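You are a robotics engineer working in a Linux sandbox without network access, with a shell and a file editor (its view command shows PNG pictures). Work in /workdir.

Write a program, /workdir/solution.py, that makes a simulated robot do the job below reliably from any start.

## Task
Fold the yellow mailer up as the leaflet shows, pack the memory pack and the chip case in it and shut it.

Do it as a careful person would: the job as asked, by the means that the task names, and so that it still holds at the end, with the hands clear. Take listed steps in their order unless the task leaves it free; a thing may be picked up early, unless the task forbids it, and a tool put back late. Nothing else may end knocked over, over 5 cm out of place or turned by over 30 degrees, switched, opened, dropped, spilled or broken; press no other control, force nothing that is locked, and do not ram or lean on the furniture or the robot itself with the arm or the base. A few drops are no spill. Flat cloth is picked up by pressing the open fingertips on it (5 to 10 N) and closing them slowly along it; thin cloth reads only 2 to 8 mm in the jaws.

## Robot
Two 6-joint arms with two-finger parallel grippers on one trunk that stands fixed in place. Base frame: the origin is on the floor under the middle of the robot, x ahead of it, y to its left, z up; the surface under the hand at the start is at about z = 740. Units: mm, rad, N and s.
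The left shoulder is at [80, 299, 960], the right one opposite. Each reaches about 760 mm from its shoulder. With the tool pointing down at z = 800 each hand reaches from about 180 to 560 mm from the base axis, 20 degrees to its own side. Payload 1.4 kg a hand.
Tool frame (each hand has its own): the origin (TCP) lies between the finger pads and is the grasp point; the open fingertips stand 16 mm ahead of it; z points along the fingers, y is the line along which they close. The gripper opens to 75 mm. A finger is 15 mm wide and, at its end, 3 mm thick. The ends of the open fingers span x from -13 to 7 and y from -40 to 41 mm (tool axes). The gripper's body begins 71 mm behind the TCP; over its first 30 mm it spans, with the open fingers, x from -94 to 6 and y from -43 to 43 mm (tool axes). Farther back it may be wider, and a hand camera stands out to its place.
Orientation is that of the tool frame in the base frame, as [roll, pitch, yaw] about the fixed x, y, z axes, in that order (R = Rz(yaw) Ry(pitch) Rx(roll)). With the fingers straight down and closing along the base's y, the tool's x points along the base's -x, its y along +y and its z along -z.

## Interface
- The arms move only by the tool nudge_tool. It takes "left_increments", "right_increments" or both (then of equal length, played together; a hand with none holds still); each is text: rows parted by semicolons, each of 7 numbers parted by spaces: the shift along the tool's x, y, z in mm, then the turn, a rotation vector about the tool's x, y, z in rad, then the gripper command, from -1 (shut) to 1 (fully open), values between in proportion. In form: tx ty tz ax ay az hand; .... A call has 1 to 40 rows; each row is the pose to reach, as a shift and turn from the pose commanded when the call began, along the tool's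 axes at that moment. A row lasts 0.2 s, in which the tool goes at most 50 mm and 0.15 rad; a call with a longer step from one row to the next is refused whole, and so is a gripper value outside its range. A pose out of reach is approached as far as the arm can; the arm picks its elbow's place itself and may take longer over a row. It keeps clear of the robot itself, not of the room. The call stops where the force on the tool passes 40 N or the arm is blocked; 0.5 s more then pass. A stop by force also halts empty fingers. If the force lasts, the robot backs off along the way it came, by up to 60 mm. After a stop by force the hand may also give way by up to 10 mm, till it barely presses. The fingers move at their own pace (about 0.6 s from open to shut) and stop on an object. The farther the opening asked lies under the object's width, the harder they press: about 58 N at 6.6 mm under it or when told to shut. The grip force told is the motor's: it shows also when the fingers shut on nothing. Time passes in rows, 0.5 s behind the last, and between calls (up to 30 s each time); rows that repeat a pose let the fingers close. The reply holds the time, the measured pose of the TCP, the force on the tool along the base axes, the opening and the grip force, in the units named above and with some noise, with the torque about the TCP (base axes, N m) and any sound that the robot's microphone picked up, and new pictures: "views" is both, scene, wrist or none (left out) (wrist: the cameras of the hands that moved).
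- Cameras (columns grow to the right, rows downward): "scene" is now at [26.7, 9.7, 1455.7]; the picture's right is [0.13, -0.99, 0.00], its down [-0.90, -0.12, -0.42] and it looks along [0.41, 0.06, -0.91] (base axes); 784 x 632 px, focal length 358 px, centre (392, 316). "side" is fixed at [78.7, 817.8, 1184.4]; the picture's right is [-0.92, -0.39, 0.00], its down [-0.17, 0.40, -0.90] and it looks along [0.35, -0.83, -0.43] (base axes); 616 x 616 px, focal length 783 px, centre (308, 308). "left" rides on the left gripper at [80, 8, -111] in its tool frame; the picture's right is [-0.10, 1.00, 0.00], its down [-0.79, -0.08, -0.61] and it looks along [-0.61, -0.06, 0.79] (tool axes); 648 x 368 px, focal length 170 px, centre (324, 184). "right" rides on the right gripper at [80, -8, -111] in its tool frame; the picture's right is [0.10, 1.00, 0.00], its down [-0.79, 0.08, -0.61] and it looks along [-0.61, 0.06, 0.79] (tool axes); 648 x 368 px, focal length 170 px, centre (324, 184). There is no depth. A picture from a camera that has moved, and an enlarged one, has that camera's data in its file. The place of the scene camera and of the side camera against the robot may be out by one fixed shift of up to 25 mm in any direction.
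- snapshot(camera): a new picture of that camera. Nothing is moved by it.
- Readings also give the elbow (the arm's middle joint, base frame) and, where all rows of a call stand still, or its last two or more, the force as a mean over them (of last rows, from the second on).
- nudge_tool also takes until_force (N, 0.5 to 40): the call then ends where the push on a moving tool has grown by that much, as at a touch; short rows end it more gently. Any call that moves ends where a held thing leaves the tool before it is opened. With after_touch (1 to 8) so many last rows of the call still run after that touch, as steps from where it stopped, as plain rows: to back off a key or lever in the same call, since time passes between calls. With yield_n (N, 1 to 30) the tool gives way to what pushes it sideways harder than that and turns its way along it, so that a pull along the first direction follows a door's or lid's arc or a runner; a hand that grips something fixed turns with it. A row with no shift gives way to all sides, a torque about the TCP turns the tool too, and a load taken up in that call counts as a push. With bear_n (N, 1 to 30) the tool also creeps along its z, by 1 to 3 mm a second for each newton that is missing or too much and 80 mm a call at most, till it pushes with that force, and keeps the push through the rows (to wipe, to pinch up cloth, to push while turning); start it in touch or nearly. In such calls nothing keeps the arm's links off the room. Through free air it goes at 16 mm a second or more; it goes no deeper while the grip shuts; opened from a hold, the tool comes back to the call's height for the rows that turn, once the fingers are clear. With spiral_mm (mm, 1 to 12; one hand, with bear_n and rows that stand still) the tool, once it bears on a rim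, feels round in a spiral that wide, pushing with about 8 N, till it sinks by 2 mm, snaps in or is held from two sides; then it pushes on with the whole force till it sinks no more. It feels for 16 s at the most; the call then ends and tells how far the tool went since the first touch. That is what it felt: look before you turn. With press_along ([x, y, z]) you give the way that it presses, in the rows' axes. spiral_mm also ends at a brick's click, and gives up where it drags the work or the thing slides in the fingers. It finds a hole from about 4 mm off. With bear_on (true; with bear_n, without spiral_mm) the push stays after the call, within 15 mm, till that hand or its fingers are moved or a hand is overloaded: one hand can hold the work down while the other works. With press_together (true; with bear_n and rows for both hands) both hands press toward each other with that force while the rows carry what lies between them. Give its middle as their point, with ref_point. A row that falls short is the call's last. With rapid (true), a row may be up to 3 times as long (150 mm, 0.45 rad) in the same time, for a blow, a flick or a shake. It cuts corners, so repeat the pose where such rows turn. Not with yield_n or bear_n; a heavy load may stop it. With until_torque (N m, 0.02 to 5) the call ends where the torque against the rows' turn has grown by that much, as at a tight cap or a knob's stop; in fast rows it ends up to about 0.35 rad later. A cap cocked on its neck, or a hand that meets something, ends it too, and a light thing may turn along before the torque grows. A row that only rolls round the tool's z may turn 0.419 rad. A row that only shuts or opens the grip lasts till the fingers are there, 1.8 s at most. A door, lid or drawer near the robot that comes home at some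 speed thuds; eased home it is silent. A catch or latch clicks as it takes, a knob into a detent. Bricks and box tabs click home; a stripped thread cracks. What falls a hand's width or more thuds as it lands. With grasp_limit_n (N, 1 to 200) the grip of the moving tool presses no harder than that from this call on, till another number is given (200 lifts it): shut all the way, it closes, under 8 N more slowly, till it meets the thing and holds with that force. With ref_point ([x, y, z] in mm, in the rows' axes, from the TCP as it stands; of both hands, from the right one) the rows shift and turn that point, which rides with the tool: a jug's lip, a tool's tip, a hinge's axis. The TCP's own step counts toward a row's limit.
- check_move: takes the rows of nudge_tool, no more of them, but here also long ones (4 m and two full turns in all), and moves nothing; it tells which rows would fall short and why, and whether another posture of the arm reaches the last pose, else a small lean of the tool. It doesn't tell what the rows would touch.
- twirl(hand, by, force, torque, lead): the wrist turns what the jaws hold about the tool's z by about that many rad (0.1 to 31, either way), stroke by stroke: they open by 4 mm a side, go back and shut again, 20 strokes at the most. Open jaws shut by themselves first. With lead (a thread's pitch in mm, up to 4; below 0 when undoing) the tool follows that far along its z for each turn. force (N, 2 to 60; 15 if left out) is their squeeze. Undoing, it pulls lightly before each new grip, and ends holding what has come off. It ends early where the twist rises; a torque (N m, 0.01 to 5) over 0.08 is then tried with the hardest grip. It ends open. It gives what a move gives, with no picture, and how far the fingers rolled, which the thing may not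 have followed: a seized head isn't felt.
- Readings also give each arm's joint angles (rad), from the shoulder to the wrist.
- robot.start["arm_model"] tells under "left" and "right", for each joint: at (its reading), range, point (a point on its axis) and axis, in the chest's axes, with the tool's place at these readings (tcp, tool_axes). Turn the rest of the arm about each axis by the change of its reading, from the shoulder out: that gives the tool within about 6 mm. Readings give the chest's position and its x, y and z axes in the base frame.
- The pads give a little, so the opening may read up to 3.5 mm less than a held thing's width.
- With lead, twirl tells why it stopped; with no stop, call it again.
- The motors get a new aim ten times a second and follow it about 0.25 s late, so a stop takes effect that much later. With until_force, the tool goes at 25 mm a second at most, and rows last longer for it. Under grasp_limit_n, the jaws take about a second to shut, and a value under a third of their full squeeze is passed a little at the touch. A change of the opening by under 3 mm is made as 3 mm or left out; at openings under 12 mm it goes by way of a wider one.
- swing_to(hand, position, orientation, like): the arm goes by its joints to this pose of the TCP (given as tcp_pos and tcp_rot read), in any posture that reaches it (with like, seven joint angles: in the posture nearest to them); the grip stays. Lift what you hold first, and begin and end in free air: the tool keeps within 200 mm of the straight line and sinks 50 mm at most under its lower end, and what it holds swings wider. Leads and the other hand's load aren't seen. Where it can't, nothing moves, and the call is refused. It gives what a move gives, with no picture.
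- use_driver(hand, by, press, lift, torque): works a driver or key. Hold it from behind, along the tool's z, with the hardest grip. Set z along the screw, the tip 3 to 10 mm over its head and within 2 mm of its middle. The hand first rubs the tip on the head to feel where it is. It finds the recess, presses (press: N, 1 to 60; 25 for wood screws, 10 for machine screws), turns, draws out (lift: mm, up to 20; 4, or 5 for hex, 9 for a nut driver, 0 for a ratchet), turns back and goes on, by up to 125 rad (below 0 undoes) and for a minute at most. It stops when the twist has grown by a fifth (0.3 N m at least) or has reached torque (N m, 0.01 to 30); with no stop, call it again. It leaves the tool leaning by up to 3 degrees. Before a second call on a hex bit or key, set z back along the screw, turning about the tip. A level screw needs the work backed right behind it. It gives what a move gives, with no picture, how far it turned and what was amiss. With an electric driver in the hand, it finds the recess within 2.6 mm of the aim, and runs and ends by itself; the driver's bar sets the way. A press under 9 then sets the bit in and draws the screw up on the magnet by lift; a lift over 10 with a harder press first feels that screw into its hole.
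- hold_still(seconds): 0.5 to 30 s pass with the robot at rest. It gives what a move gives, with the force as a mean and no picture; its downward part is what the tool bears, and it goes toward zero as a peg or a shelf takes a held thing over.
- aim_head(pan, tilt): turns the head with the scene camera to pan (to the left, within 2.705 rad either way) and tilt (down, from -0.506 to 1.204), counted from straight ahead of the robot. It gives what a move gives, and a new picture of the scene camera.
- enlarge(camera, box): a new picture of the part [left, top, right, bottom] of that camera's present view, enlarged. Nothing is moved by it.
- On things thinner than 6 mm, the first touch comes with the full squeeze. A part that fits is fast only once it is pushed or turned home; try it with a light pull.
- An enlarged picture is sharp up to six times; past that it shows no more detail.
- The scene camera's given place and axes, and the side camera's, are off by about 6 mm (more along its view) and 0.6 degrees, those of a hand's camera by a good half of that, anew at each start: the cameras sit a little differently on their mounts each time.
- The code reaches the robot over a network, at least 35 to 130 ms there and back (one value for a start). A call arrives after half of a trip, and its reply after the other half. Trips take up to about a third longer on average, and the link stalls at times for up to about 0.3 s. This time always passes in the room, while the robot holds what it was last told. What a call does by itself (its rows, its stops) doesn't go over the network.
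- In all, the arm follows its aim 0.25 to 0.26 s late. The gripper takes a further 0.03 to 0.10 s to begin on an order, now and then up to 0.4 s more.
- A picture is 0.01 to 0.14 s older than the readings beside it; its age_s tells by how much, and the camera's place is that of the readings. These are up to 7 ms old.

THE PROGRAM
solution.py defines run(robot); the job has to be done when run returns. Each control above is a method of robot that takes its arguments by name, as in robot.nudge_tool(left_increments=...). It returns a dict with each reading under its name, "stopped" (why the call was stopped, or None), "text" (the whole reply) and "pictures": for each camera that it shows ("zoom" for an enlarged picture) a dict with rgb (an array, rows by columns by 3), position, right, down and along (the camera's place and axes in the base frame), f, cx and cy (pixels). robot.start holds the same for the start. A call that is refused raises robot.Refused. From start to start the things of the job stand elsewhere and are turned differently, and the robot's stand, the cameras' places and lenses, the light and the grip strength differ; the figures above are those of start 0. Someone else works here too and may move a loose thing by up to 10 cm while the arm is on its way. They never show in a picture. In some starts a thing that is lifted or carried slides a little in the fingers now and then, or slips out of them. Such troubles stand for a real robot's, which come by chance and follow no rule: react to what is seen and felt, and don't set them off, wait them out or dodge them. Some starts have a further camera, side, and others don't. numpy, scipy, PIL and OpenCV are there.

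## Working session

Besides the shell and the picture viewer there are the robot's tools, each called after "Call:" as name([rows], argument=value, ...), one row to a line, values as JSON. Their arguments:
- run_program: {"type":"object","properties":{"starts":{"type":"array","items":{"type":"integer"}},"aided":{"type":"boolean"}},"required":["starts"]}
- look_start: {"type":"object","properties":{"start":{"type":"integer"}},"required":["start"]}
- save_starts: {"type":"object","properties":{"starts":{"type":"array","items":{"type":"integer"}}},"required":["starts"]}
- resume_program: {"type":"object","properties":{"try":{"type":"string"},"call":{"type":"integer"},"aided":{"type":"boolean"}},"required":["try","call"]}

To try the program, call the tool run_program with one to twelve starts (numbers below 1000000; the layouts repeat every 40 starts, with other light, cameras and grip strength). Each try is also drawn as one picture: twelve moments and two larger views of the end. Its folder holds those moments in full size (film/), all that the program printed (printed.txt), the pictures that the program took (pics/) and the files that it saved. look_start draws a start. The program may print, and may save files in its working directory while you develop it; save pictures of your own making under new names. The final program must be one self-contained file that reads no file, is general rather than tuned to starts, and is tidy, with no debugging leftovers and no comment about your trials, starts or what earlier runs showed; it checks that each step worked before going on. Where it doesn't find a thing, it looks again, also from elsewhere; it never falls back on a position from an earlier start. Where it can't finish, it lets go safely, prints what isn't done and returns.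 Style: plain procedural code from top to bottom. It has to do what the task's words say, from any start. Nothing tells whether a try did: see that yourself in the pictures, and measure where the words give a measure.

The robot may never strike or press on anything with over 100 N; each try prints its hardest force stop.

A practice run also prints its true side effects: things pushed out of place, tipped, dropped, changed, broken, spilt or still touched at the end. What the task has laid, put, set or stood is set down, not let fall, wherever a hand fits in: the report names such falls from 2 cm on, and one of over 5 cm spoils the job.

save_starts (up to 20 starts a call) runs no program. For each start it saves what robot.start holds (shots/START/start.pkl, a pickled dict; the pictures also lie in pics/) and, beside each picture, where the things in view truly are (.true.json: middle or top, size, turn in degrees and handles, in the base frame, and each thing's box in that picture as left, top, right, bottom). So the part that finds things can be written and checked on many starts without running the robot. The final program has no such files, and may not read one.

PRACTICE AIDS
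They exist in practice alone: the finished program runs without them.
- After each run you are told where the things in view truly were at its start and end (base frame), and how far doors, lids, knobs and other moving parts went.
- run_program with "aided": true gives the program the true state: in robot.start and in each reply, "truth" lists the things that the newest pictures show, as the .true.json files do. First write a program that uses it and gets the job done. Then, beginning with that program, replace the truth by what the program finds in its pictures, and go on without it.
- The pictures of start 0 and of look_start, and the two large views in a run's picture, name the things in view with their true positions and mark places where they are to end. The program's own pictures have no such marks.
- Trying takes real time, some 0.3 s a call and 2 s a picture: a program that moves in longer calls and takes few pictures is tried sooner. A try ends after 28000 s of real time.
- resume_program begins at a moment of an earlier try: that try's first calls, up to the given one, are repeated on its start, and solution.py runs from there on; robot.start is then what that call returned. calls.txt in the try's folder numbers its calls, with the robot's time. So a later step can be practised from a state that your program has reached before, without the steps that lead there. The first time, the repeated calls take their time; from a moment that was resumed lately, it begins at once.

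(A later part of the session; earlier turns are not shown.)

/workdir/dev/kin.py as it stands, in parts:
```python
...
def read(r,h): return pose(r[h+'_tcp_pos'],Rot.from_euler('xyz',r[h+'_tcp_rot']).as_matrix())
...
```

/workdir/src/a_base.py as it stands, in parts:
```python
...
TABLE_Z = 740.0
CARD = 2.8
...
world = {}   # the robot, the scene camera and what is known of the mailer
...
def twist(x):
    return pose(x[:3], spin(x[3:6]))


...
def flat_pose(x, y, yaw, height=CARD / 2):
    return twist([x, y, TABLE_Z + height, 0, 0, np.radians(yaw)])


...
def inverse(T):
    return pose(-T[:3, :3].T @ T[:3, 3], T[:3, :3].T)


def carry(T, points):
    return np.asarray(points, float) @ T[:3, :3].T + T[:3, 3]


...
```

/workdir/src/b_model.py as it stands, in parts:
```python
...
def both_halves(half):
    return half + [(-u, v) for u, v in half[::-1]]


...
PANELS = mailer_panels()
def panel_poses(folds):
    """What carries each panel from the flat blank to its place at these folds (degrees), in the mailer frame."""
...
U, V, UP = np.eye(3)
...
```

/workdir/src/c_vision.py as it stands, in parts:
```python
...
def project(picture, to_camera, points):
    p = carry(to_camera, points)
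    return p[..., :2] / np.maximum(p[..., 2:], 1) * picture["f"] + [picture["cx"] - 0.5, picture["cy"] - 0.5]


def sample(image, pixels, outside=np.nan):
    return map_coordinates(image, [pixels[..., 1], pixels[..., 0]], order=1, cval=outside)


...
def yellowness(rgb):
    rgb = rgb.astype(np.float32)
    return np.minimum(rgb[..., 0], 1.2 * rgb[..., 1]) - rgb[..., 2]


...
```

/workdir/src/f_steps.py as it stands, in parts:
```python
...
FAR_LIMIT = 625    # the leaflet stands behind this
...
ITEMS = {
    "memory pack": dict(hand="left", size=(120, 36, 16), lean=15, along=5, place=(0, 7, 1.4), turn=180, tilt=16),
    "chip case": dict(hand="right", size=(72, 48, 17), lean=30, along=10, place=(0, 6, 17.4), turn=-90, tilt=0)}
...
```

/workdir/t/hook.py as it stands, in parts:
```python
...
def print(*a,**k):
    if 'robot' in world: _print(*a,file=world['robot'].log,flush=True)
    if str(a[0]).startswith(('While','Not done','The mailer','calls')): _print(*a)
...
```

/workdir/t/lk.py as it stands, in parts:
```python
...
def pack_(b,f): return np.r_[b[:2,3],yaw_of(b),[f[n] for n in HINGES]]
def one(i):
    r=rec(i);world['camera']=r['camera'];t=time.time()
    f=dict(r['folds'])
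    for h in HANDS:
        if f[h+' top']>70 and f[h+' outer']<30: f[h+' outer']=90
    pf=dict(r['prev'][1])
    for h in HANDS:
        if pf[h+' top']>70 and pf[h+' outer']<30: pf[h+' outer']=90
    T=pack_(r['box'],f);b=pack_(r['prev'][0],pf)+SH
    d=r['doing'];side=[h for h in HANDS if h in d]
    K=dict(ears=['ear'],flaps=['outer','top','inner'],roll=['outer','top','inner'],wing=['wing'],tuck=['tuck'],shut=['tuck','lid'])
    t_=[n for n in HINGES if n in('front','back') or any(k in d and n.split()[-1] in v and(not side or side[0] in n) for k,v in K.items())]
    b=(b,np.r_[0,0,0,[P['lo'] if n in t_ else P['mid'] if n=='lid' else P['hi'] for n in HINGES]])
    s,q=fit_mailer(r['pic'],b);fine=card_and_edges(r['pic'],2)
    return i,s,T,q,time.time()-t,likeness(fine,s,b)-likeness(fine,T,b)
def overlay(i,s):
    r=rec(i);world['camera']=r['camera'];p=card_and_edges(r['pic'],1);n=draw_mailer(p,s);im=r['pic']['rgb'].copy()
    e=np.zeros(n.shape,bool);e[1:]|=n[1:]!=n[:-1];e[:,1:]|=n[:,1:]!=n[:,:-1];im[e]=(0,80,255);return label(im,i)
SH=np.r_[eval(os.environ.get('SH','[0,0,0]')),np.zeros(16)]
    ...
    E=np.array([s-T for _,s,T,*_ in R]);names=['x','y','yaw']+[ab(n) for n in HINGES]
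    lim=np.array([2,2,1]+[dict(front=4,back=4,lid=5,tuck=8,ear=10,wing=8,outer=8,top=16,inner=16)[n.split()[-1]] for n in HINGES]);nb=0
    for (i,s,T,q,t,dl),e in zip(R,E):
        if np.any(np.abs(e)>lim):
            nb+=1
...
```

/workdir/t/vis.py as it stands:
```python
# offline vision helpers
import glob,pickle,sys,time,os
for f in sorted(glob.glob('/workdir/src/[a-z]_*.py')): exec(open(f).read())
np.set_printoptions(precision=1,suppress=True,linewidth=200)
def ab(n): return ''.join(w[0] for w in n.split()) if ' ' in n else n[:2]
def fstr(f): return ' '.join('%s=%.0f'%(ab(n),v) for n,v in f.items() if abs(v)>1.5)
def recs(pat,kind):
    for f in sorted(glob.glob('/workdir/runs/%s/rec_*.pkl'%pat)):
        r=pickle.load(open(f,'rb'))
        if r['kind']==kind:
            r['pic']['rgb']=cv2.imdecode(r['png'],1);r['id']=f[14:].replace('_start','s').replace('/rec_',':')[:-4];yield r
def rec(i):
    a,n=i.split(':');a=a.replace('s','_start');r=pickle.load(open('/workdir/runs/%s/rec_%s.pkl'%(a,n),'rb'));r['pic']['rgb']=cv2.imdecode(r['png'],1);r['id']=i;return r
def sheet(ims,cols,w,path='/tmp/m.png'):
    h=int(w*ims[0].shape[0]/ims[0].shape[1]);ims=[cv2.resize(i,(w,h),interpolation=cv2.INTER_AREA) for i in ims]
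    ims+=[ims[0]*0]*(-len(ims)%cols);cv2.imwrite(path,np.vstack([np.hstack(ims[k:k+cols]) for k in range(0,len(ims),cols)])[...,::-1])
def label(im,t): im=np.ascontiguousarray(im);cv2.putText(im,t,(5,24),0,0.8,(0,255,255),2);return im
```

View /tmp/m.png

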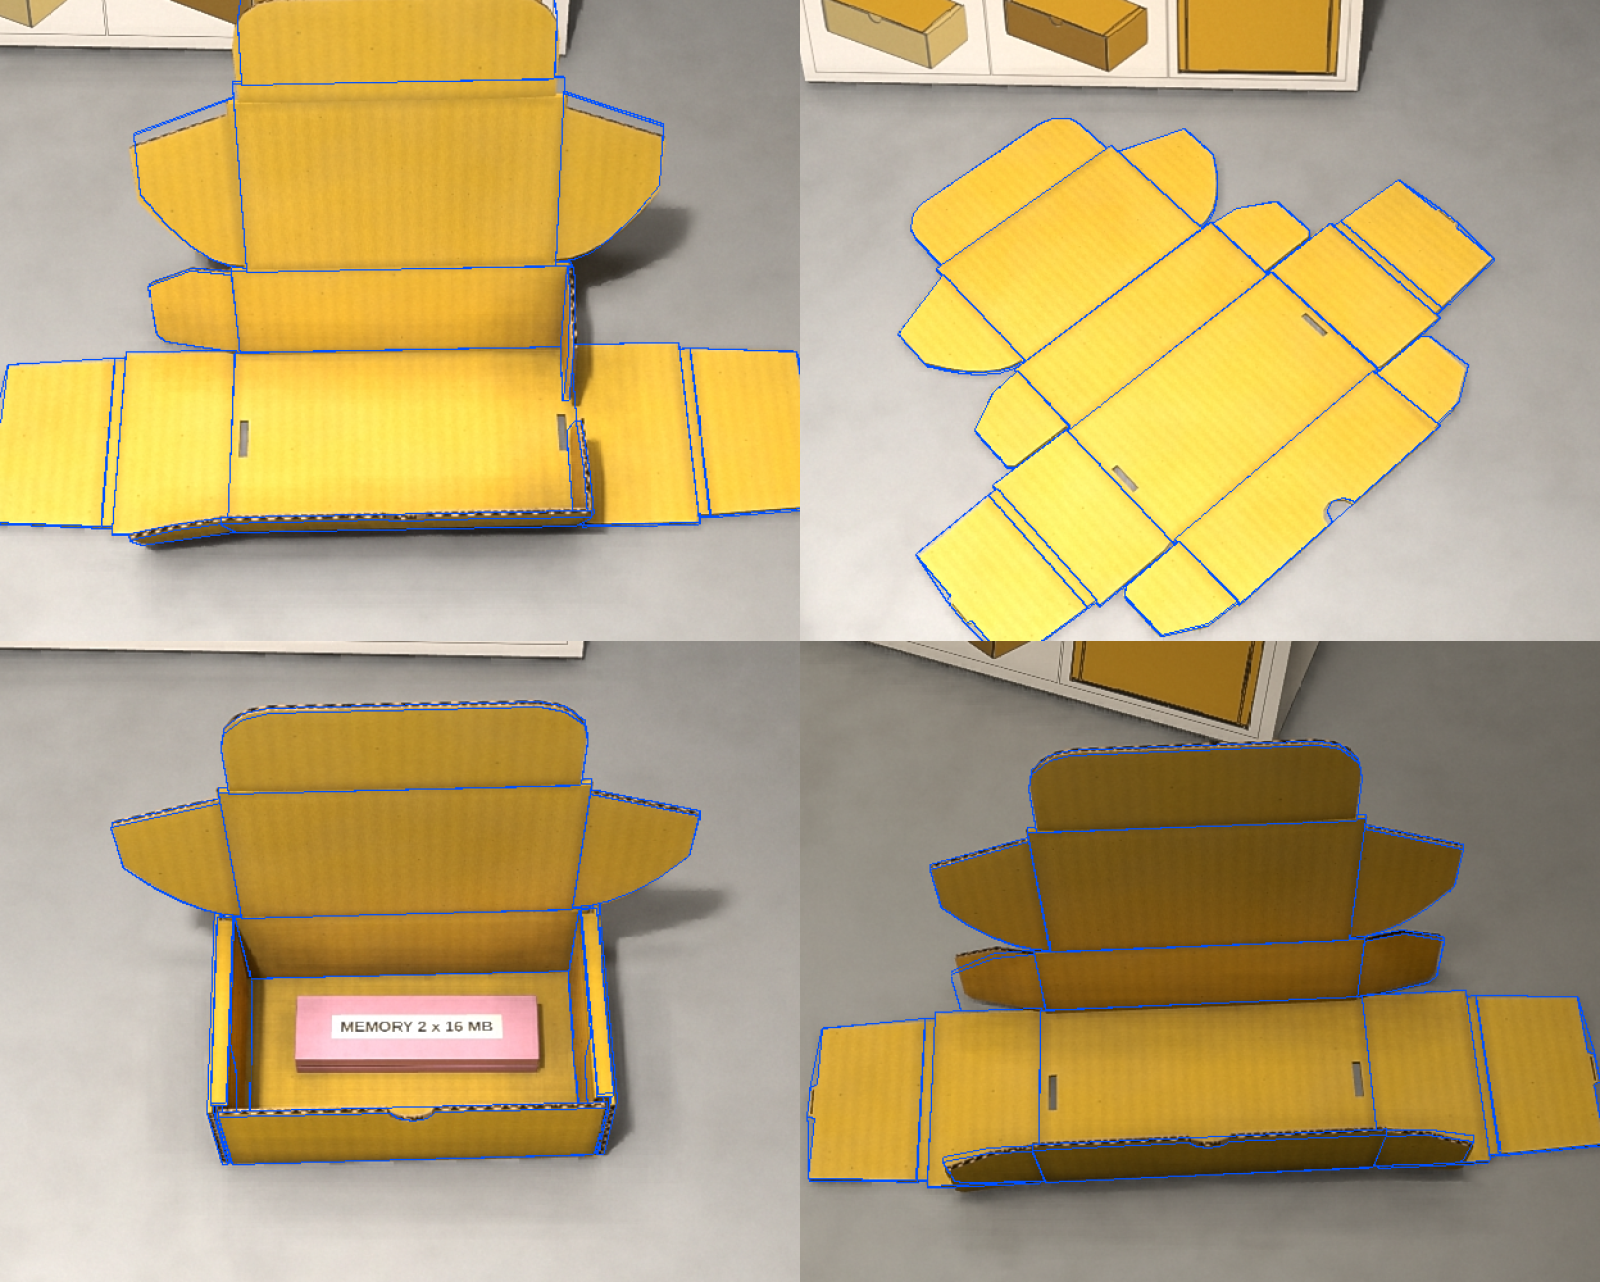

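```bash
cd /workdir; cat > src/d_look.py <<'E'


# ---------------------------------------------------------------- seeing the folded mailer
# A state of the mailer is its x, y and yaw and its folds. Drawings of many states are compared with the picture.

CREASES = list(PANELS)[1:]
SLABS = {name: np.array([(u, v, z) for z in (-CARD / 2, CARD / 2) for u, v in panel[3]]) for name, panel in PANELS.items()}
FOLD_LIMITS = dict(front=(0, 110), back=(0, 100), lid=(-14, 94), tuck=(-10, 125), ear=(-24, 114), wing=(-8, 118),
                   outer=(0, 90), top=(0, 93), inner=(0, 120))
STATE_LIMITS = np.array([(-np.inf, np.inf)] * 3 + [FOLD_LIMITS[name.split()[-1]] for name in CREASES]).T
LID_SHAPES = [(lid, tuck) for lid in range(-6, 91, 6) for tuck in (0, 42, 88)]
FLAP_SHAPES = ([(outer, top, inner) for outer in range(0, 91, 10) for top, inner in ((0, 0), (12, 0), (25, 25), (42, 58))]
               + [(90, 91, 88), (90, 79, 100), (80, 62, 110), (70, 55, 85)])
CROSS = cv2.getStructuringElement(cv2.MORPH_CROSS, (3, 3))
P=dict(g=.06,e0=.05,w=1.5,lo=20,hi=200,mid=60)


def unpack(state):
    return flat_pose(*state[:3]), dict(zip(CREASES, state[3:]), floor=0)


def draw_mailer(picture, state):
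    """A picture of the mailer in which each panel's rim has an odd number and its face an even one."""
    box, folds = unpack(state)
    to_camera, layers = inverse(world["camera"]) @ box, []
    for k, (name, T) in enumerate(panel_poses(folds).items()):
        T = to_camera @ T
        middle = carry(T, SLABS[name].mean(0))
        pixels = project(picture, T, SLABS[name])
        depth = np.linalg.norm(middle) - 15 * name.endswith("inner")
        layers.append((depth, 2 * k + 1, pixels))
        layers.append((depth - 0.001, 2 * k + 2, pixels.reshape(2, -1, 2)[int(T[:3, 2] @ middle < 0)]))
    for name, T in world["packed"].items():
        corners = carry(T, item_corners(name))
        layers.append((np.linalg.norm(carry(to_camera, 12 * UP)), 0, project(picture, to_camera, corners)))
    numbers = np.zeros(picture["card"].shape, np.uint8)
    for _, number, pixels in sorted(layers, key=lambda layer: -layer[0]):
        cv2.fillConvexPoly(numbers, cv2.convexHull((16 * pixels).astype(np.int32)), number, shift=4)
    return numbers


def card_and_edges(picture, shrink):
    """A smaller copy of a picture that tells how much each pixel looks like card, and like an edge on card."""
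    rgb = cv2.GaussianBlur(picture["rgb"].astype(np.float32), (0, 0), 0.7)
    level = yellowness(rgb) / (rgb.max(2) + 10)
    table, card = np.percentile(level, [30, 96])
    level = np.clip((level - table) / max(0.2, 0.93 * card - table), 0, 1)
    slope = np.hypot(*np.gradient(np.log(rgb.sum(2) + 30)))
    edges = np.tanh(np.maximum(slope - 3 * np.median(slope), 0) / P['g']) * np.clip(4 * level - 0.6, 0, 1)
    # The leaflet's yellow pictures must not count.
    far = [(x, y, TABLE_Z) for x, y in both_halves([(900, FAR_LIMIT + 35), (900, 1500)])]
    far = project(picture, inverse(world["camera"]), np.array(far)[:, [1, 0, 2]])
    near = cv2.fillConvexPoly(np.ones(level.shape), far.astype(np.int32), 0)
    size = (rgb.shape[1] // shrink, rgb.shape[0] // shrink)
    images = dict(card=np.maximum(level, 1 - near), face=near * (2 * level - 1), rim=near * (level - 0.25),
                  edges=near * (edges - P['e0']))
    return {**{key: cv2.resize(image, size, interpolation=cv2.INTER_AREA) for key, image in images.items()},
            **{key: picture[key] / shrink for key in ("f", "cx", "cy")}}


def likeness(picture, state, belief):
    """How well a state of the mailer fits a picture and what is believed of it (a state, and how firmly)."""
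    numbers = draw_mailer(picture, state)
    rims = (numbers & 1) > 0
    borders = cv2.morphologyEx(numbers, cv2.MORPH_GRADIENT, CROSS) > 0
    mm = 750 / picture["f"]
    area = picture["face"][(numbers > 0) & ~rims].sum() + picture["rim"][rims].sum()
    surprise = belief[1] @ np.log1p(np.abs(state - belief[0]) / 5)
    return area * mm ** 2 + P['w'] * mm * picture["edges"][borders].sum() - surprise


def small_changes():
    """Changes of a state that each move the card by about a millimetre; the first five move the whole of it."""
    one = dict(zip(["x", "y", "yaw"] + CREASES, np.eye(3 + len(CREASES))))
    changes = [one["x"], one["y"], 0.4 * one["yaw"], 0.4 * one["back"], one["x"] + 0.35 * one["back"] - one["front"]]
    for name in CREASES:
        changes.append(one[name] * (0.6 if name.endswith(("lid", "outer")) else 1.2))
        if PANELS[name][0] in CREASES and not name.endswith(("ear", "wing")):
            changes.append(one[PANELS[name][0]] - one[name])
    return changes


def refine(picture, state, belief, sizes, changes):
    best = likeness(picture, state, belief)
    for size in sizes:
        for change in changes:
            for step in (size * change, -size * change):
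                while (value := likeness(picture, trial := np.clip(state + step, *STATE_LIMITS), belief)) > best:
                    state, best = trial, value
    return state


def scan_folds(picture, state, belief):
    """Try each fold in turn through all of its range."""
    for k, name in enumerate(CREASES, 3):
        kind = name.split()[-1]
        if kind not in ("top", "inner"):
            shapes = dict(lid=LID_SHAPES, outer=FLAP_SHAPES).get(kind, np.arange(*STATE_LIMITS[:, k], 6)[:, None])
            trials = [state] + [np.r_[state[:k], shape, state[k + len(shape):]] for shape in shapes]
            state = max(trials, key=lambda trial: likeness(picture, trial, belief))
    return state


def fit_mailer(picture, belief):
    """The state of the mailer that a picture shows, and the share of its drawing that lies on card."""
    coarse, medium, fine = (card_and_edges(picture, shrink) for shrink in (4, 2, 1))
    changes, found = small_changes(), []
    for state in (belief[0], refine(coarse, belief[0], belief, (32, 16, 8, 4), changes[:3])):
        for _ in range(2):
            state = refine(coarse, scan_folds(coarse, state, belief), belief, (8, 4, 2), changes)
        found.append(state)
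    state = max(found, key=lambda state: likeness(coarse, state, belief))
    state = refine(medium, scan_folds(medium, state, belief), belief, (2, 1, 1), changes)
    state = refine(fine, state, belief, (1, 0.5, 0.25), changes[:6])
    return state, np.mean(fine["card"][draw_mailer(fine, state) > 0] > 0.5)


def item_corners(name):
    length, width, height = ITEMS[name]["size"]
    return np.array([(x * length / 2, y * width / 2, z) for z in (0, height) for x, y in ((1, 1), (-1, 1), (-1, -1), (1, -1))])
E
python3 - <<'E'
p='/workdir/t/lk.py';s=open(p).read()
s=s.replace('HINGES','CREASES').replace("K=dict(ears","K=dict(raise_=['ear'],ears").replace("any(k in d","any(k.strip('_') in d")
s=s.replace("r=rec(i);world['camera']=r['camera'];","r=rec(i);setup(r);")
s=s.replace("def one(i)","""def setup(r):
    world['camera']=r['camera'];world['packed']={};d=r['doing']
    if 'chip case' in d and 'pack the' in d or 'wing' in d or 'tuck' in d or 'shut' in d: world['packed']['memory pack']=twist([0,9,1.4,0,0,0])
    if 'wing' in d or 'tuck' in d or 'shut' in d: world['packed']['chip case']=twist([0,6,17.4,0,0,1.57])
def one(i)""")
open(p,'w').write(s)
E
export OMP_NUM_THREADS=1 OPENBLAS_NUM_THREADS=1; time python3 t/lk.py 090_*
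```

```text
090s1:188 q0.98 dl1697 x=386/384 rbe=-14/0
090s1:262 q0.99 dl2215 x=386/383
090s1:405 q0.96 dl1205 x=383/381
090s1:429 q0.99 dl1493 x=378/375
090s1:454 q0.99 dl1345 x=380/378
090s11:149 q0.99 dl919 rbe=-14/0
090s11:235 q0.99 dl580 ri=20/1
090s11:436 q0.99 dl416 ba=97/91 li=-6/1
090s22:067 q0.99 dl-160 fr=5/0
090s22:170 q0.99 dl448 rbe=-17/0
090s29:177 q0.99 dl985 rbe=-13/0
090s29:279 q0.99 dl1164 li=81/100
090s29:432 q0.98 dl778 ba=95/91 li=-0/5
090s29:482 q0.98 dl1526 x=379/377
090s3:065 q0.99 dl-245 fr=8/0
090s3:096 q0.99 dl299 fr=5/0
090s3:158 q0.98 dl1011 rbe=-15/0
090s8:055 q0.99 dl332 fr=7/0
090s8:157 q0.98 dl1091 rbe=-14/0
090s8:223 q0.98 dl252 li=6/0
090s8:304 q0.99 dl697 rt=77/94 ri=102/85
090s8:370 q0.95 dl931 y=-2/1
133 bad 22 time 3.9 minq 0.89
x 0.8/1.8 y 0.0/1.2 yaw 0.0/0.4 fr -1.1/2.4 ba 0.2/1.5 li 0.0/2.5 tu 0.0/1.7 lfe 0.0/1.1 lbe 0.0/1.6 lw 0.0/0.3 lo 0.0/1.2 lt 0.0/4.3 li 0.0/1.3 rfe 0.0/0.9 rbe 0.0/1.3 rw 0.0/1.1 ro 0.0/2.3 rt 0.0/7.0 ri 0.0/5.7
real	4m23.019s
user	8m25.213s
sys	0m5.985s
```

```bash
cd /workdir; python3 - <<'E'
p='/workdir/t/lk.py';s=open(p).read()
s=s.replace("if n in('front','back') or any(","if n in('front','back') and any(w in d for w in('wall','ears')) or n=='lid' and any(w in d for w in('wing','tuck')) or any(").replace("P['mid'] if n=='lid' else ","")
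s=s.replace("lim=np.array([2,2,1]","lim=np.array([3,2.5,1.2]").replace("if np.any(np.abs(e)>lim):","if T[CREASES.index('right back ear')+3]==0: e[CREASES.index('right back ear')+3]=0\n        if np.any(np.abs(e)>lim):")
open(p,'w').write(s)
p='/workdir/src/d_look.py';s=open(p).read()
s=s.replace("front=(0, 110), back=(0, 100)","front=(0, 100), back=(0, 93)")
open(p,'w').write(s)
E
export OMP_NUM_THREADS=1 OPENBLAS_NUM_THREADS=1; python3 t/lk.py '088_*,089_*' 2;  SH='[-70,70,12]' python3 t/lk.py '090_start11,090_start8'
```

```text
088s0:076 q0.99 dl346 fr=4/0
088s0:170 q0.98 dl-37 ba=87/81 li=1/11 rbe=-11/0
088s0:244 q0.99 dl1152 li=18/1 ri=18/1
088s17:220 q0.99 dl1689 li=17/1
088s20:170 q0.98 dl408 li=4/10 rbe=-10/0
088s36:050 q0.98 dl2081 fr=37/0 lfe=29/-0
088s36:069 q0.99 dl-176 fr=4/0
088s5:267 q0.99 dl862 li=82/62
088s5:317 q0.98 dl4872 lo=5/90 lt=93/130 li=3/51
089s1:285 q0.99 dl952 li=86/102
64 bad 10 time 4.9 minq 0.97
x 1.0/1.7 y 0.0/0.7 yaw 0.0/0.4 fr -0.8/2.0 ba 0.1/1.4 li 0.0/2.1 tu 0.0/1.3 lfe 0.0/2.1 lbe 0.0/1.9 lw 0.0/0.2 lo 0.0/2.7 lt 0.0/5.9 li 0.0/3.1 rfe 0.0/0.8 rbe 0.0/1.7 rw 0.0/0.2 ro 0.0/2.0 rt 0.0/1.3 ri 0.0/0.7
090s11:149 q0.99 dl759 rbe=-14/0
090s11:211 q0.99 dl240 lfe=106/92
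090s11:235 q0.99 dl479 ri=22/1
090s11:459 q0.99 dl373 li=61/91 tu=110/88
090s8:157 q0.98 dl855 rbe=-14/0
090s8:304 q0.99 dl807 rt=78/94 ri=101/85
43 bad 6 time 4.8 minq 0.90
x 0.7/1.2 y -0.3/1.2 yaw 0.0/0.5 fr -1.1/1.6 ba 0.1/1.0 li 0.0/1.6 tu 0.0/1.8 lfe 0.0/1.0 lbe 0.0/2.1 lw 0.0/0.9 lo 0.0/1.2 lt 0.0/6.1 li 0.0/10.0 rfe 0.0/0.5 rbe 0.0/1.6 rw 0.0/0.4 ro 0.0/1.5 rt 0.0/5.8 ri 0.0/11.8
```

```bash
cd /workdir; cat > /tmp/v4.py <<'E'
__name__='x';exec(open('/workdir/t/lk.py').read())
ims=[]
for a in sys.argv[1:]:
    i,*sh=a.split('@');SH[:3]=eval(sh[0]) if sh else 0
    o=one(i);print(o[0],o[1][:6],o[2][:6],o[3:]);ims.append(overlay(i,o[1]))
sheet(ims,2,784)
E
python3 /tmp/v4.py 088s36:050 090s11:459@-70,70,12
```

```text
088s36:050 [278.4   2.3 -79.4  37.2   0.   -0.6] [277.9   2.3 -79.4   0.   -0.   -0. ] (np.float64(0.9753927536470963), 3.6304333209991455, np.float64(2081.406530293534))
090s11:459 [382.   -3.3 -92.4  87.6  93.   61.2] [381.5  -3.4 -92.2  89.1  91.3  91.4] (np.float64(0.9886291953093409), 3.2912139892578125, np.float64(373.1337089270928))
```

View /tmp/m.png

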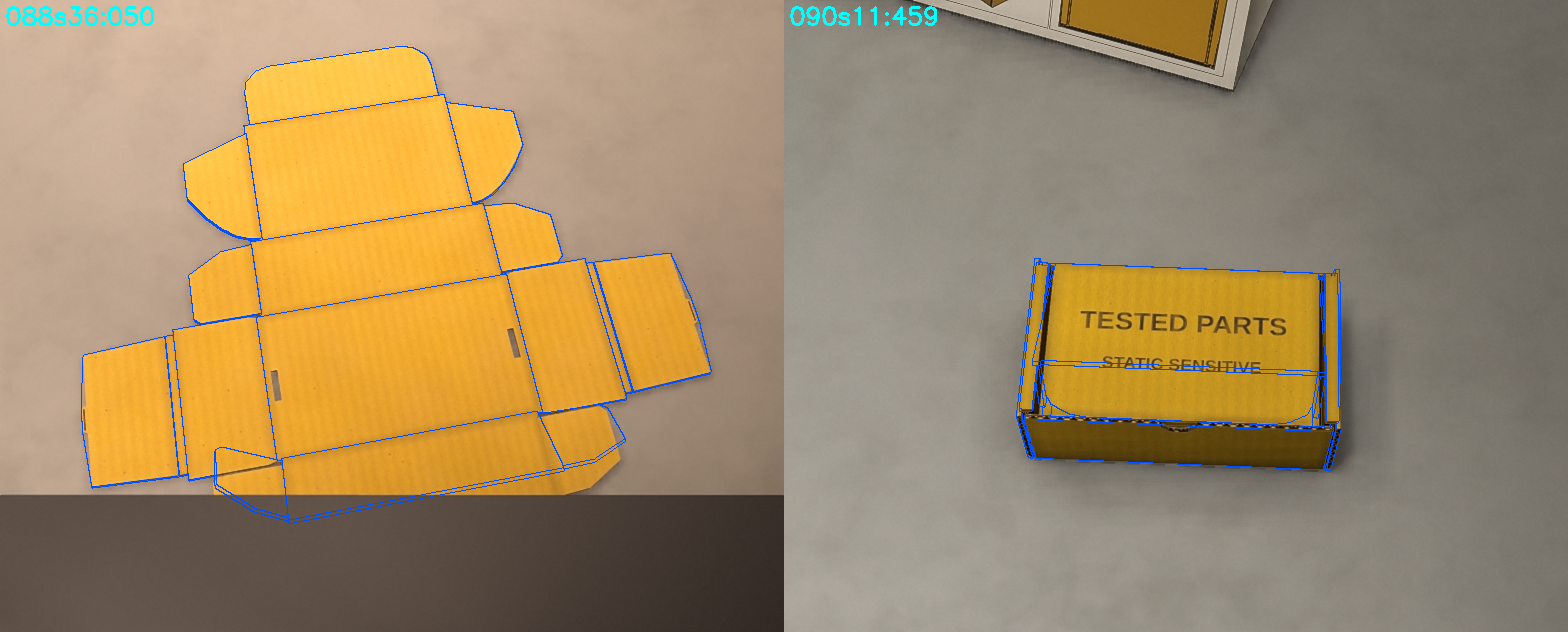

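```bash
cd /workdir; cat > /tmp/v3.py <<'E'
exec(open('/workdir/t/vis.py').read())
r=rec('090s11:459');im=r['pic']['rgb'][240:490,210:590]
rgb=cv2.GaussianBlur(im.astype(np.float32),(0,0),0.7);level=yellowness(rgb)/(rgb.max(2)+10);light=np.log(rgb.sum(2)+30)
l2=cv2.medianBlur(np.uint8(np.clip((light-3.4)*75,0,255)),9).astype(np.float32)/75
l3=cv2.morphologyEx(light,cv2.MORPH_CLOSE,np.ones((1,7)))
f=lambda l:np.dstack([np.uint8(np.tanh(np.hypot(*np.gradient(l))/0.06)*255)]*3)
sheet([im,cv2.applyColorMap(np.uint8(np.clip(level,0,1)*255),cv2.COLORMAP_TURBO)[...,::-1],f(light),f(l2)],2,700)
E
python3 /tmp/v3.py; ls runs/081*/pics | tail -3
```

```text
537_zoom.png
539_zoom.json
539_zoom.png
```

View /tmp/m.png

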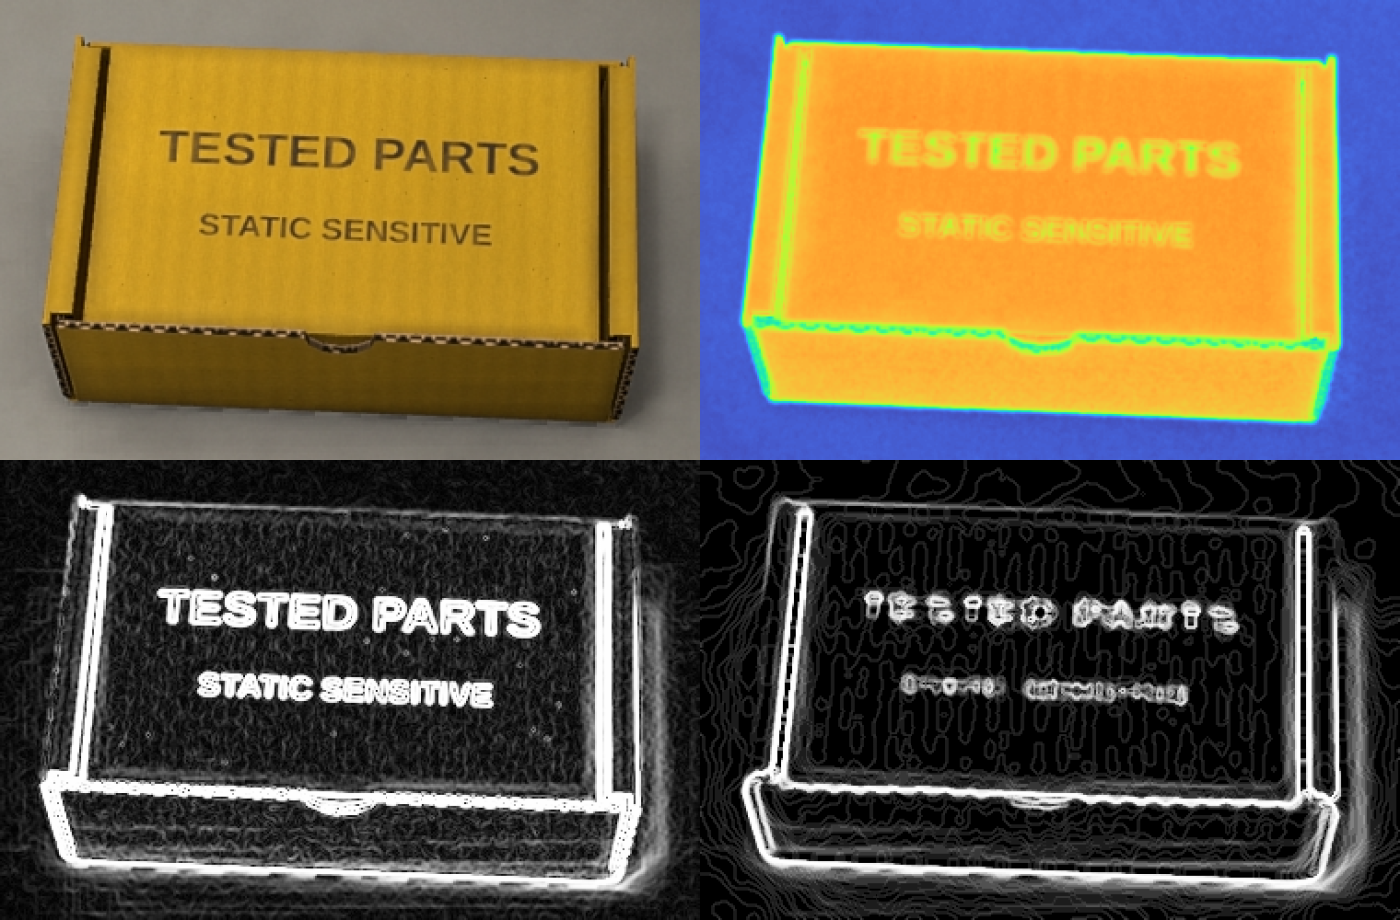

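```bash
cd /workdir; cat > /tmp/v3.py <<'E'
exec(open('/workdir/t/vis.py').read())
r=rec('090s11:459');T=inverse(r['camera'])@r['box']@panel_poses(r['folds'])['lid']
us,vs=np.arange(-80,80,.5),np.arange(110,211,.5)
g=np.stack(np.broadcast_arrays(us[None],vs[:,None],-1.4),-1);L=sample(r['pic']['rgb'].sum(2).astype(float),project(r['pic'],T,g))
d=L<0.8*np.median(L);d[:,:20]=d[:,-20:]=0;d[:10]=d[-20:]=0
from scipy.ndimage import label as lb,find_objects,binary_dilation
for s in find_objects(lb(binary_dilation(d,np.ones((1,25))))[0]): print(vs[s[0]][[0,-1]],us[s[1]][[12,-13]])
sheet([cv2.imread(f)[...,::-1] for f in sorted(glob.glob('runs/081*/pics/*zoom.png'))[-1:]],1,400)
E
python3 /tmp/v3.py
```

```text
[143. 154.] [-61.   60.5]
[156.5 156.5] [34.5 34.5]
[172.  179.5] [-46.  46.]
```

View /tmp/m.png

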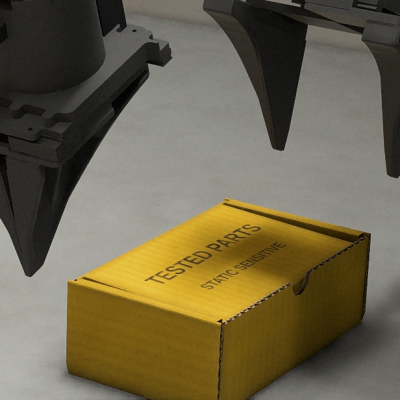

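```bash
cd /workdir; python3 - <<'E'
p='/workdir/src/d_look.py';s=open(p).read()
s=s.replace('''        layers.append((depth, 2 * k + 1, pixels))
        layers.append((depth - 0.001, 2 * k + 2, pixels.reshape(2, -1, 2)[int(T[:3, 2] @ middle < 0)]))
''','''        inside = int(T[:3, 2] @ middle < 0)
        layers += [(depth, 2 * k + 1, pixels), (depth, 2 * k + 2, pixels.reshape(2, -1, 2)[inside])]
        if name == "lid" and not inside:
            layers += [(depth, 2 * k + 1, line) for line in project(picture, T, LID_PRINT)]
''')
s=s.replace("CROSS = ","LID_PRINT = np.array([[(u, v, -CARD / 2) for u, v in both_halves(line)]\n                      for line in ([(60, 144.5), (60, 152.5)], [(45, 173), (45, 178.5)])])\nCROSS = ",1)
s=s.replace('''    # The leaflet's yellow pictures must not count.
    far = [(x, y, TABLE_Z) for x, y in both_halves([(900, FAR_LIMIT + 35), (900, 1500)])]
    far = project(picture, inverse(world["camera"]), np.array(far)[:, [1, 0, 2]])
    near = cv2.fillConvexPoly(np.ones(level.shape), far.astype(np.int32), 0)
''','''    # Only the strip of table between the robot's base plate and the leaflet's yellow pictures counts.
    strip = [(x, y, TABLE_Z) for y, x in both_halves([(700, 205), (700, FAR_LIMIT + 35)])]
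    strip = project(picture, inverse(world["camera"]), strip).astype(np.int32)
    near = cv2.fillConvexPoly(np.zeros(level.shape), strip, 1)
''')
open(p,'w').write(s)
E
export OMP_NUM_THREADS=1 OPENBLAS_NUM_THREADS=1; python3 /tmp/v4.py 088s36:050 090s11:459@-70,70,12 090s11:459 090s11:436
cat > /tmp/v5.py <<'E'
exec(open('/workdir/t/vis.py').read())
ims=[];seen=set()
for r in list(recs('09*','item'))+list(recs('088*','item')):
    k=(r['id'].split(':')[0][3:],r['name'],r['hand'])
    if k in seen or k[0] not in('s29','s36','s5','s17','s1'): continue
    seen.add(k)
    if r['hand'] or (r['name']=='memory pack')==(k[0] in('s29','s17','s36')): ims.append(label(cv2.resize(r['pic']['rgb'],(648,440)),r['id']))
for r in recs('090_start29','hold'): ims.append(label(cv2.resize(r['pic']['rgb'],(648,440)),r['id']+' hold'))
print(len(ims));sheet(ims[:20],4,460)
E
python3 /tmp/v5.py
```

```text
088s36:050 [278.2   2.5 -79.4   0.    0.1  -0.6] [277.9   2.3 -79.4   0.   -0.   -0. ] (np.float64(0.9933038710543435), 4.164178848266602, np.float64(20.413041385487304))
090s11:459 [382.   -3.5 -92.4  85.9  93.   87.4] [381.5  -3.4 -92.2  89.1  91.3  91.4] (np.float64(0.9894864536999596), 2.9480249881744385, np.float64(220.02586938138847))
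090s11:459 [382.   -3.5 -92.3  85.7  93.   87.8] [381.5  -3.4 -92.2  89.1  91.3  91.4] (np.float64(0.9895979940143979), 2.6176297664642334, np.float64(253.45500888172683))
090s11:436 [378.9  -0.8 -90.8  88.5  89.9   5. ] [378.3  -0.8 -90.5  89.4  90.9   1.4] (np.float64(0.9851621100955036), 2.5456979274749756, np.float64(551.5869233687808))
19
```

View /tmp/m.png

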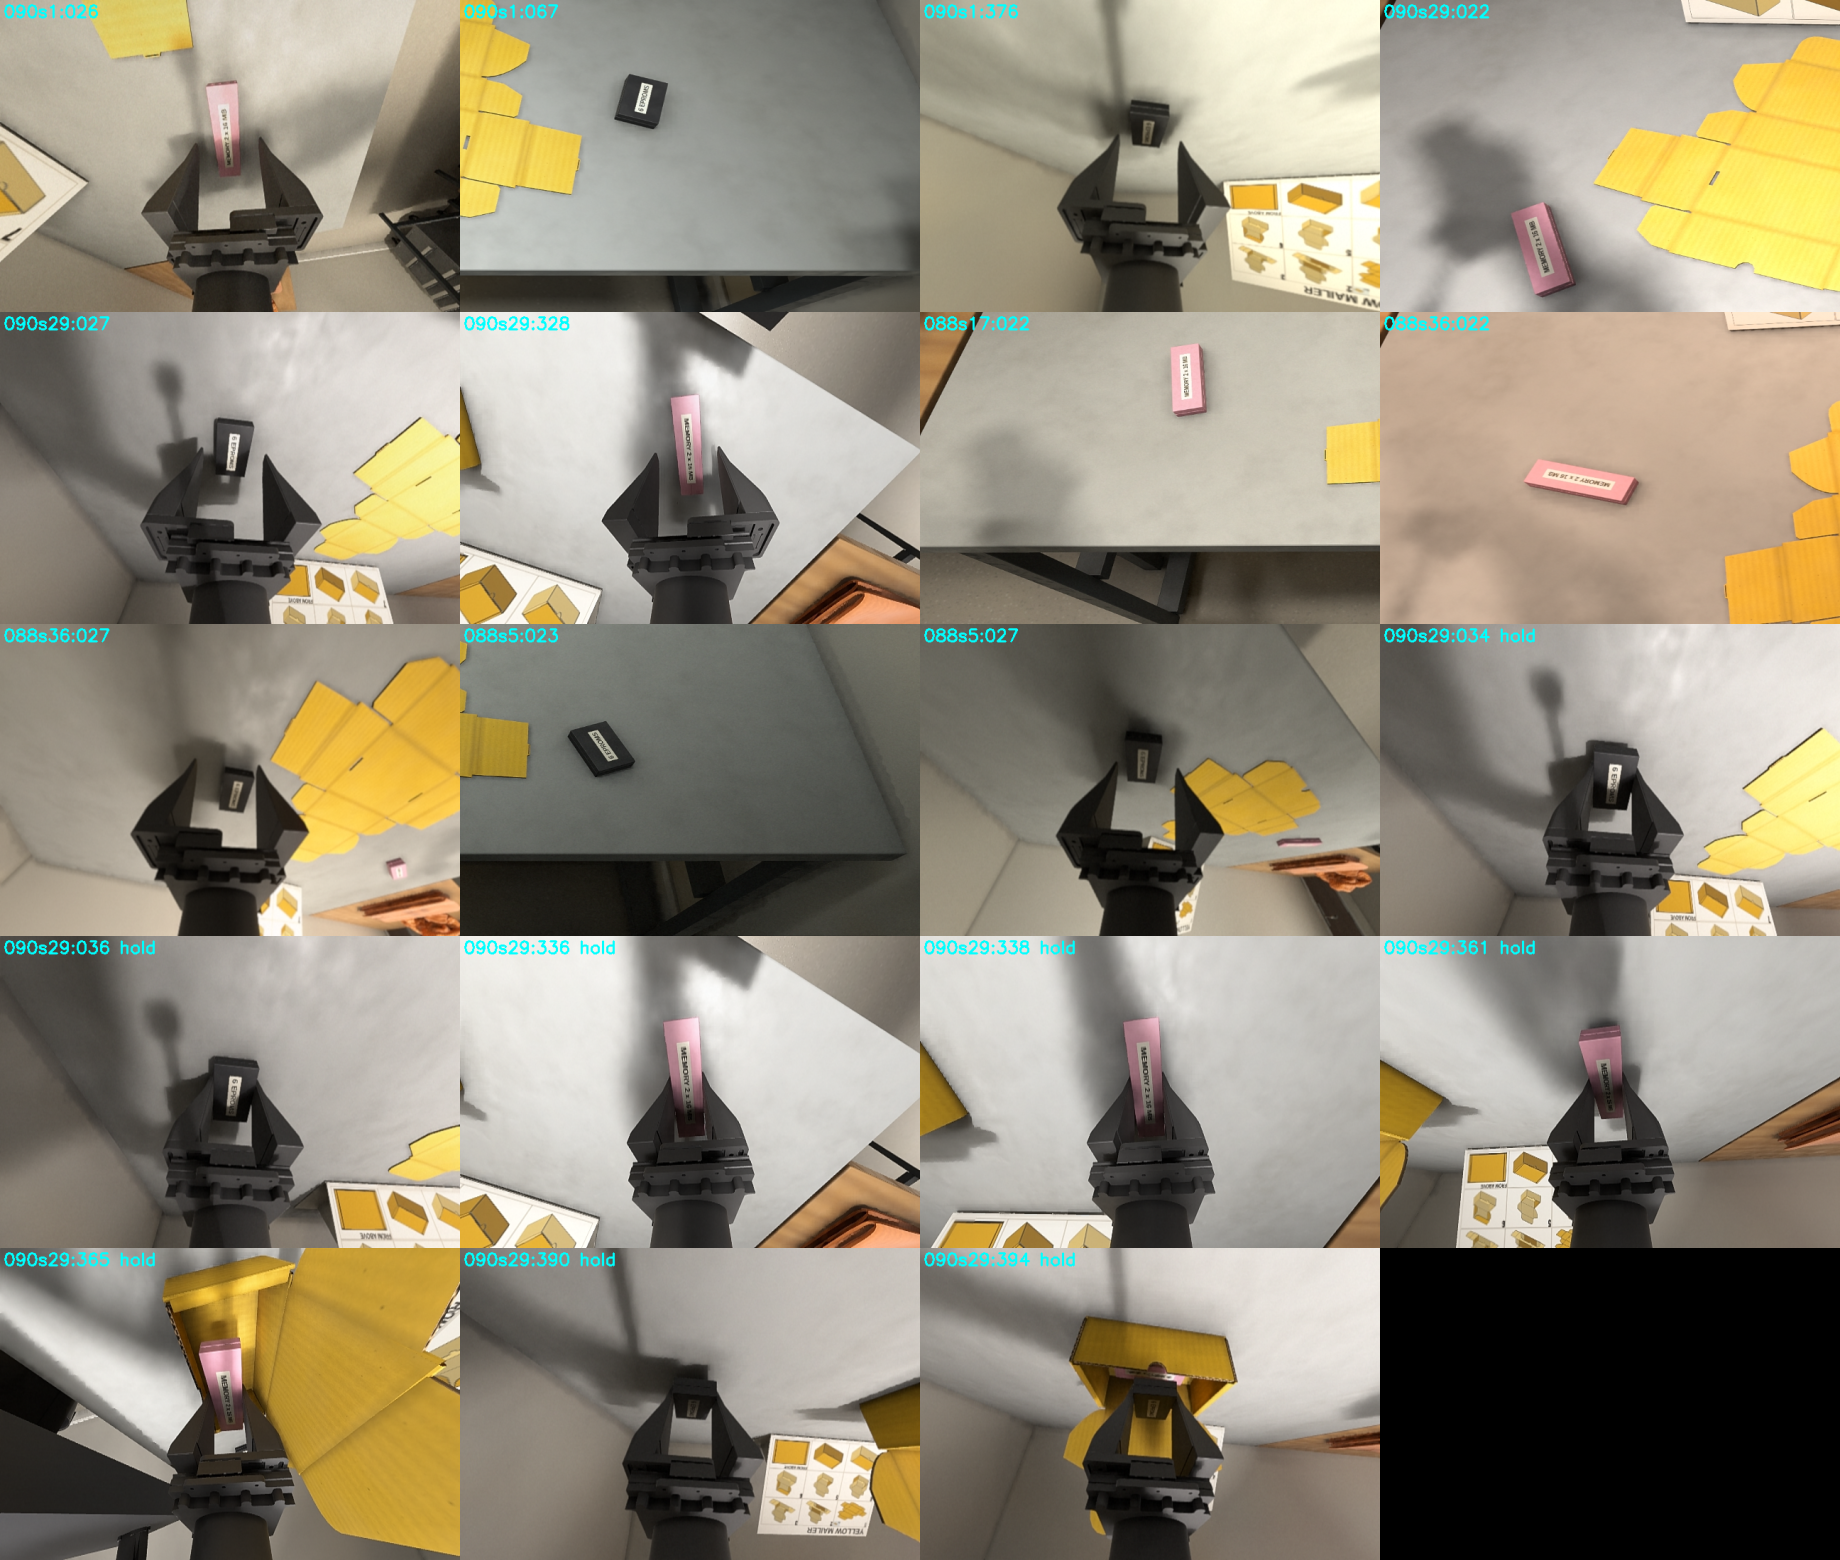

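```bash
cd /workdir; for d in runs/090* runs/088*; do echo $d $(grep "  hold" $d/log.txt | sed 's/  hold \(.\)[a-z]* [a-z]*/\1/; s/  */ /g'); done | cut -c1-260
cat > /tmp/v6.py <<'E'
exec(open('/workdir/t/vis.py').read())
ims=[]
for name in ITEMS:
    L,W,H=ITEMS[name]['size'];xs,ys=np.arange(-75,75,.5),np.arange(-40,40,.5);n=0
    for r in recs('090*','item'):
        if r['name']!=name or r['hand'] or r['where'] is None or 'put' not in r['doing'] and 0: continue
        n+=1
        if n%7: continue
        g=np.stack(np.broadcast_arrays(xs[None],ys[:,None],H),-1);px=project(r['pic'],inverse(r['cam'])@r['where'],g).astype(np.float32)
        im=cv2.remap(r['pic']['rgb'],px[...,0],px[...,1],1)
        for x in(-L/2,L/2): im[::3,int((x+75)*2)]=(0,0,255)
        for y in(-W/2,W/2): im[int((y+40)*2),::3]=(0,0,255)
        ims.append(im)
sheet(ims[:12],4,450)
E
python3 /tmp/v6.py
```

```text
runs/090_start1 m 0.0 [-7.6 0.8 21.4] m 35.4 [-7.2 1.6 4.6] m 35.4 [-5.7 -2.1 4.2] m 35.4 [0.4 0.9 6.7] m 35.4 [ 1.4 -2. 5. ] c 47.3 [-4.2 -0.6 10. ] c 47.3 [-8.3 -2.9 10.4]
runs/090_start11 c 47.3 [-9.7 0.3 1.8] c 47.3 [-9.3 2.4 1.3] m 35.2 [-2.4 -0.9 6.2] m 35.2 [-3.4 -2.7 4.8] c 47.3 [-6. 1.3 8.4] c 47.3 [-7. -2.5 9.4]
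runs/090_start22 c 47.4 [-6.3 -1.5 6.6] c 47.4 [-9.2 0.9 7.5] m 35.1 [-3.9 1.3 6.3] m 35.1 [-6.4 -1.9 3.9] c 47.4 [-9. 1. 9.3] c 47.4 [-10.5 -1.9 11. ]
runs/090_start29 c 47.5 [-14.7 -0. 2.8] c 47.5 [-13.4 -0.3 1.5] m 35.5 [-8.4 -1.8 3.2] m 35.5 [-9.2 -1.6 2.5] m 35.5 [-4.7 -0.6 5.2] m 35.5 [-3.3 -2.6 3.1] c 47.5 [-9.2 1.7 12.3] c 47.5 [-13.7 -1.8 12.3]
runs/090_start3 m 35.1 [-3. 1.7 5.1] m 35.1 [-5.9 -1.7 5.3] m 35.3 [-3.8 -2.9 4.2] m 35.3 [-1.8 -0.3 2.5] c 47.3 [-6.4 2.3 11.5] c 47.3 [-7.2 -1.3 8.7]
runs/090_start8 c 47.5 [-10.2 0.7 5.8] c 47.5 [-13.6 1.4 4.1] m 35.5 [-3.4 0.7 8. ] m 35.5 [-4.5 -1. 3.8] c 47.5 [-5.8 0.9 9.6] c 47.2 [-6.1 -2. 12.5]
runs/088_start0 c 47.5 [-13.6 -1.3 1.5] c 47.5 [-14.1 -0.2 1.7]
runs/088_start1 m 35.4 [-5.2 1.5 3.8] m 35.4 [-4.2 -2. 3.2]
runs/088_start17
runs/088_start2
runs/088_start20 m 35.4 [-8.4 -0.2 3.7] m 35.4 [-8.6 -1.4 3.9]
runs/088_start36 c 47.4 [-8.4 0.6 8.3] c 47.4 [-9.8 1.1 8.3]
runs/088_start5 c 47.3 [-11.1 1. 6.2] c 47.3 [-11.6 3.8 7.2]
runs/088_start7 m 35.3 [-3. -0.2 4.4] m 35.3 [-5.8 -2.1 3.8]
```

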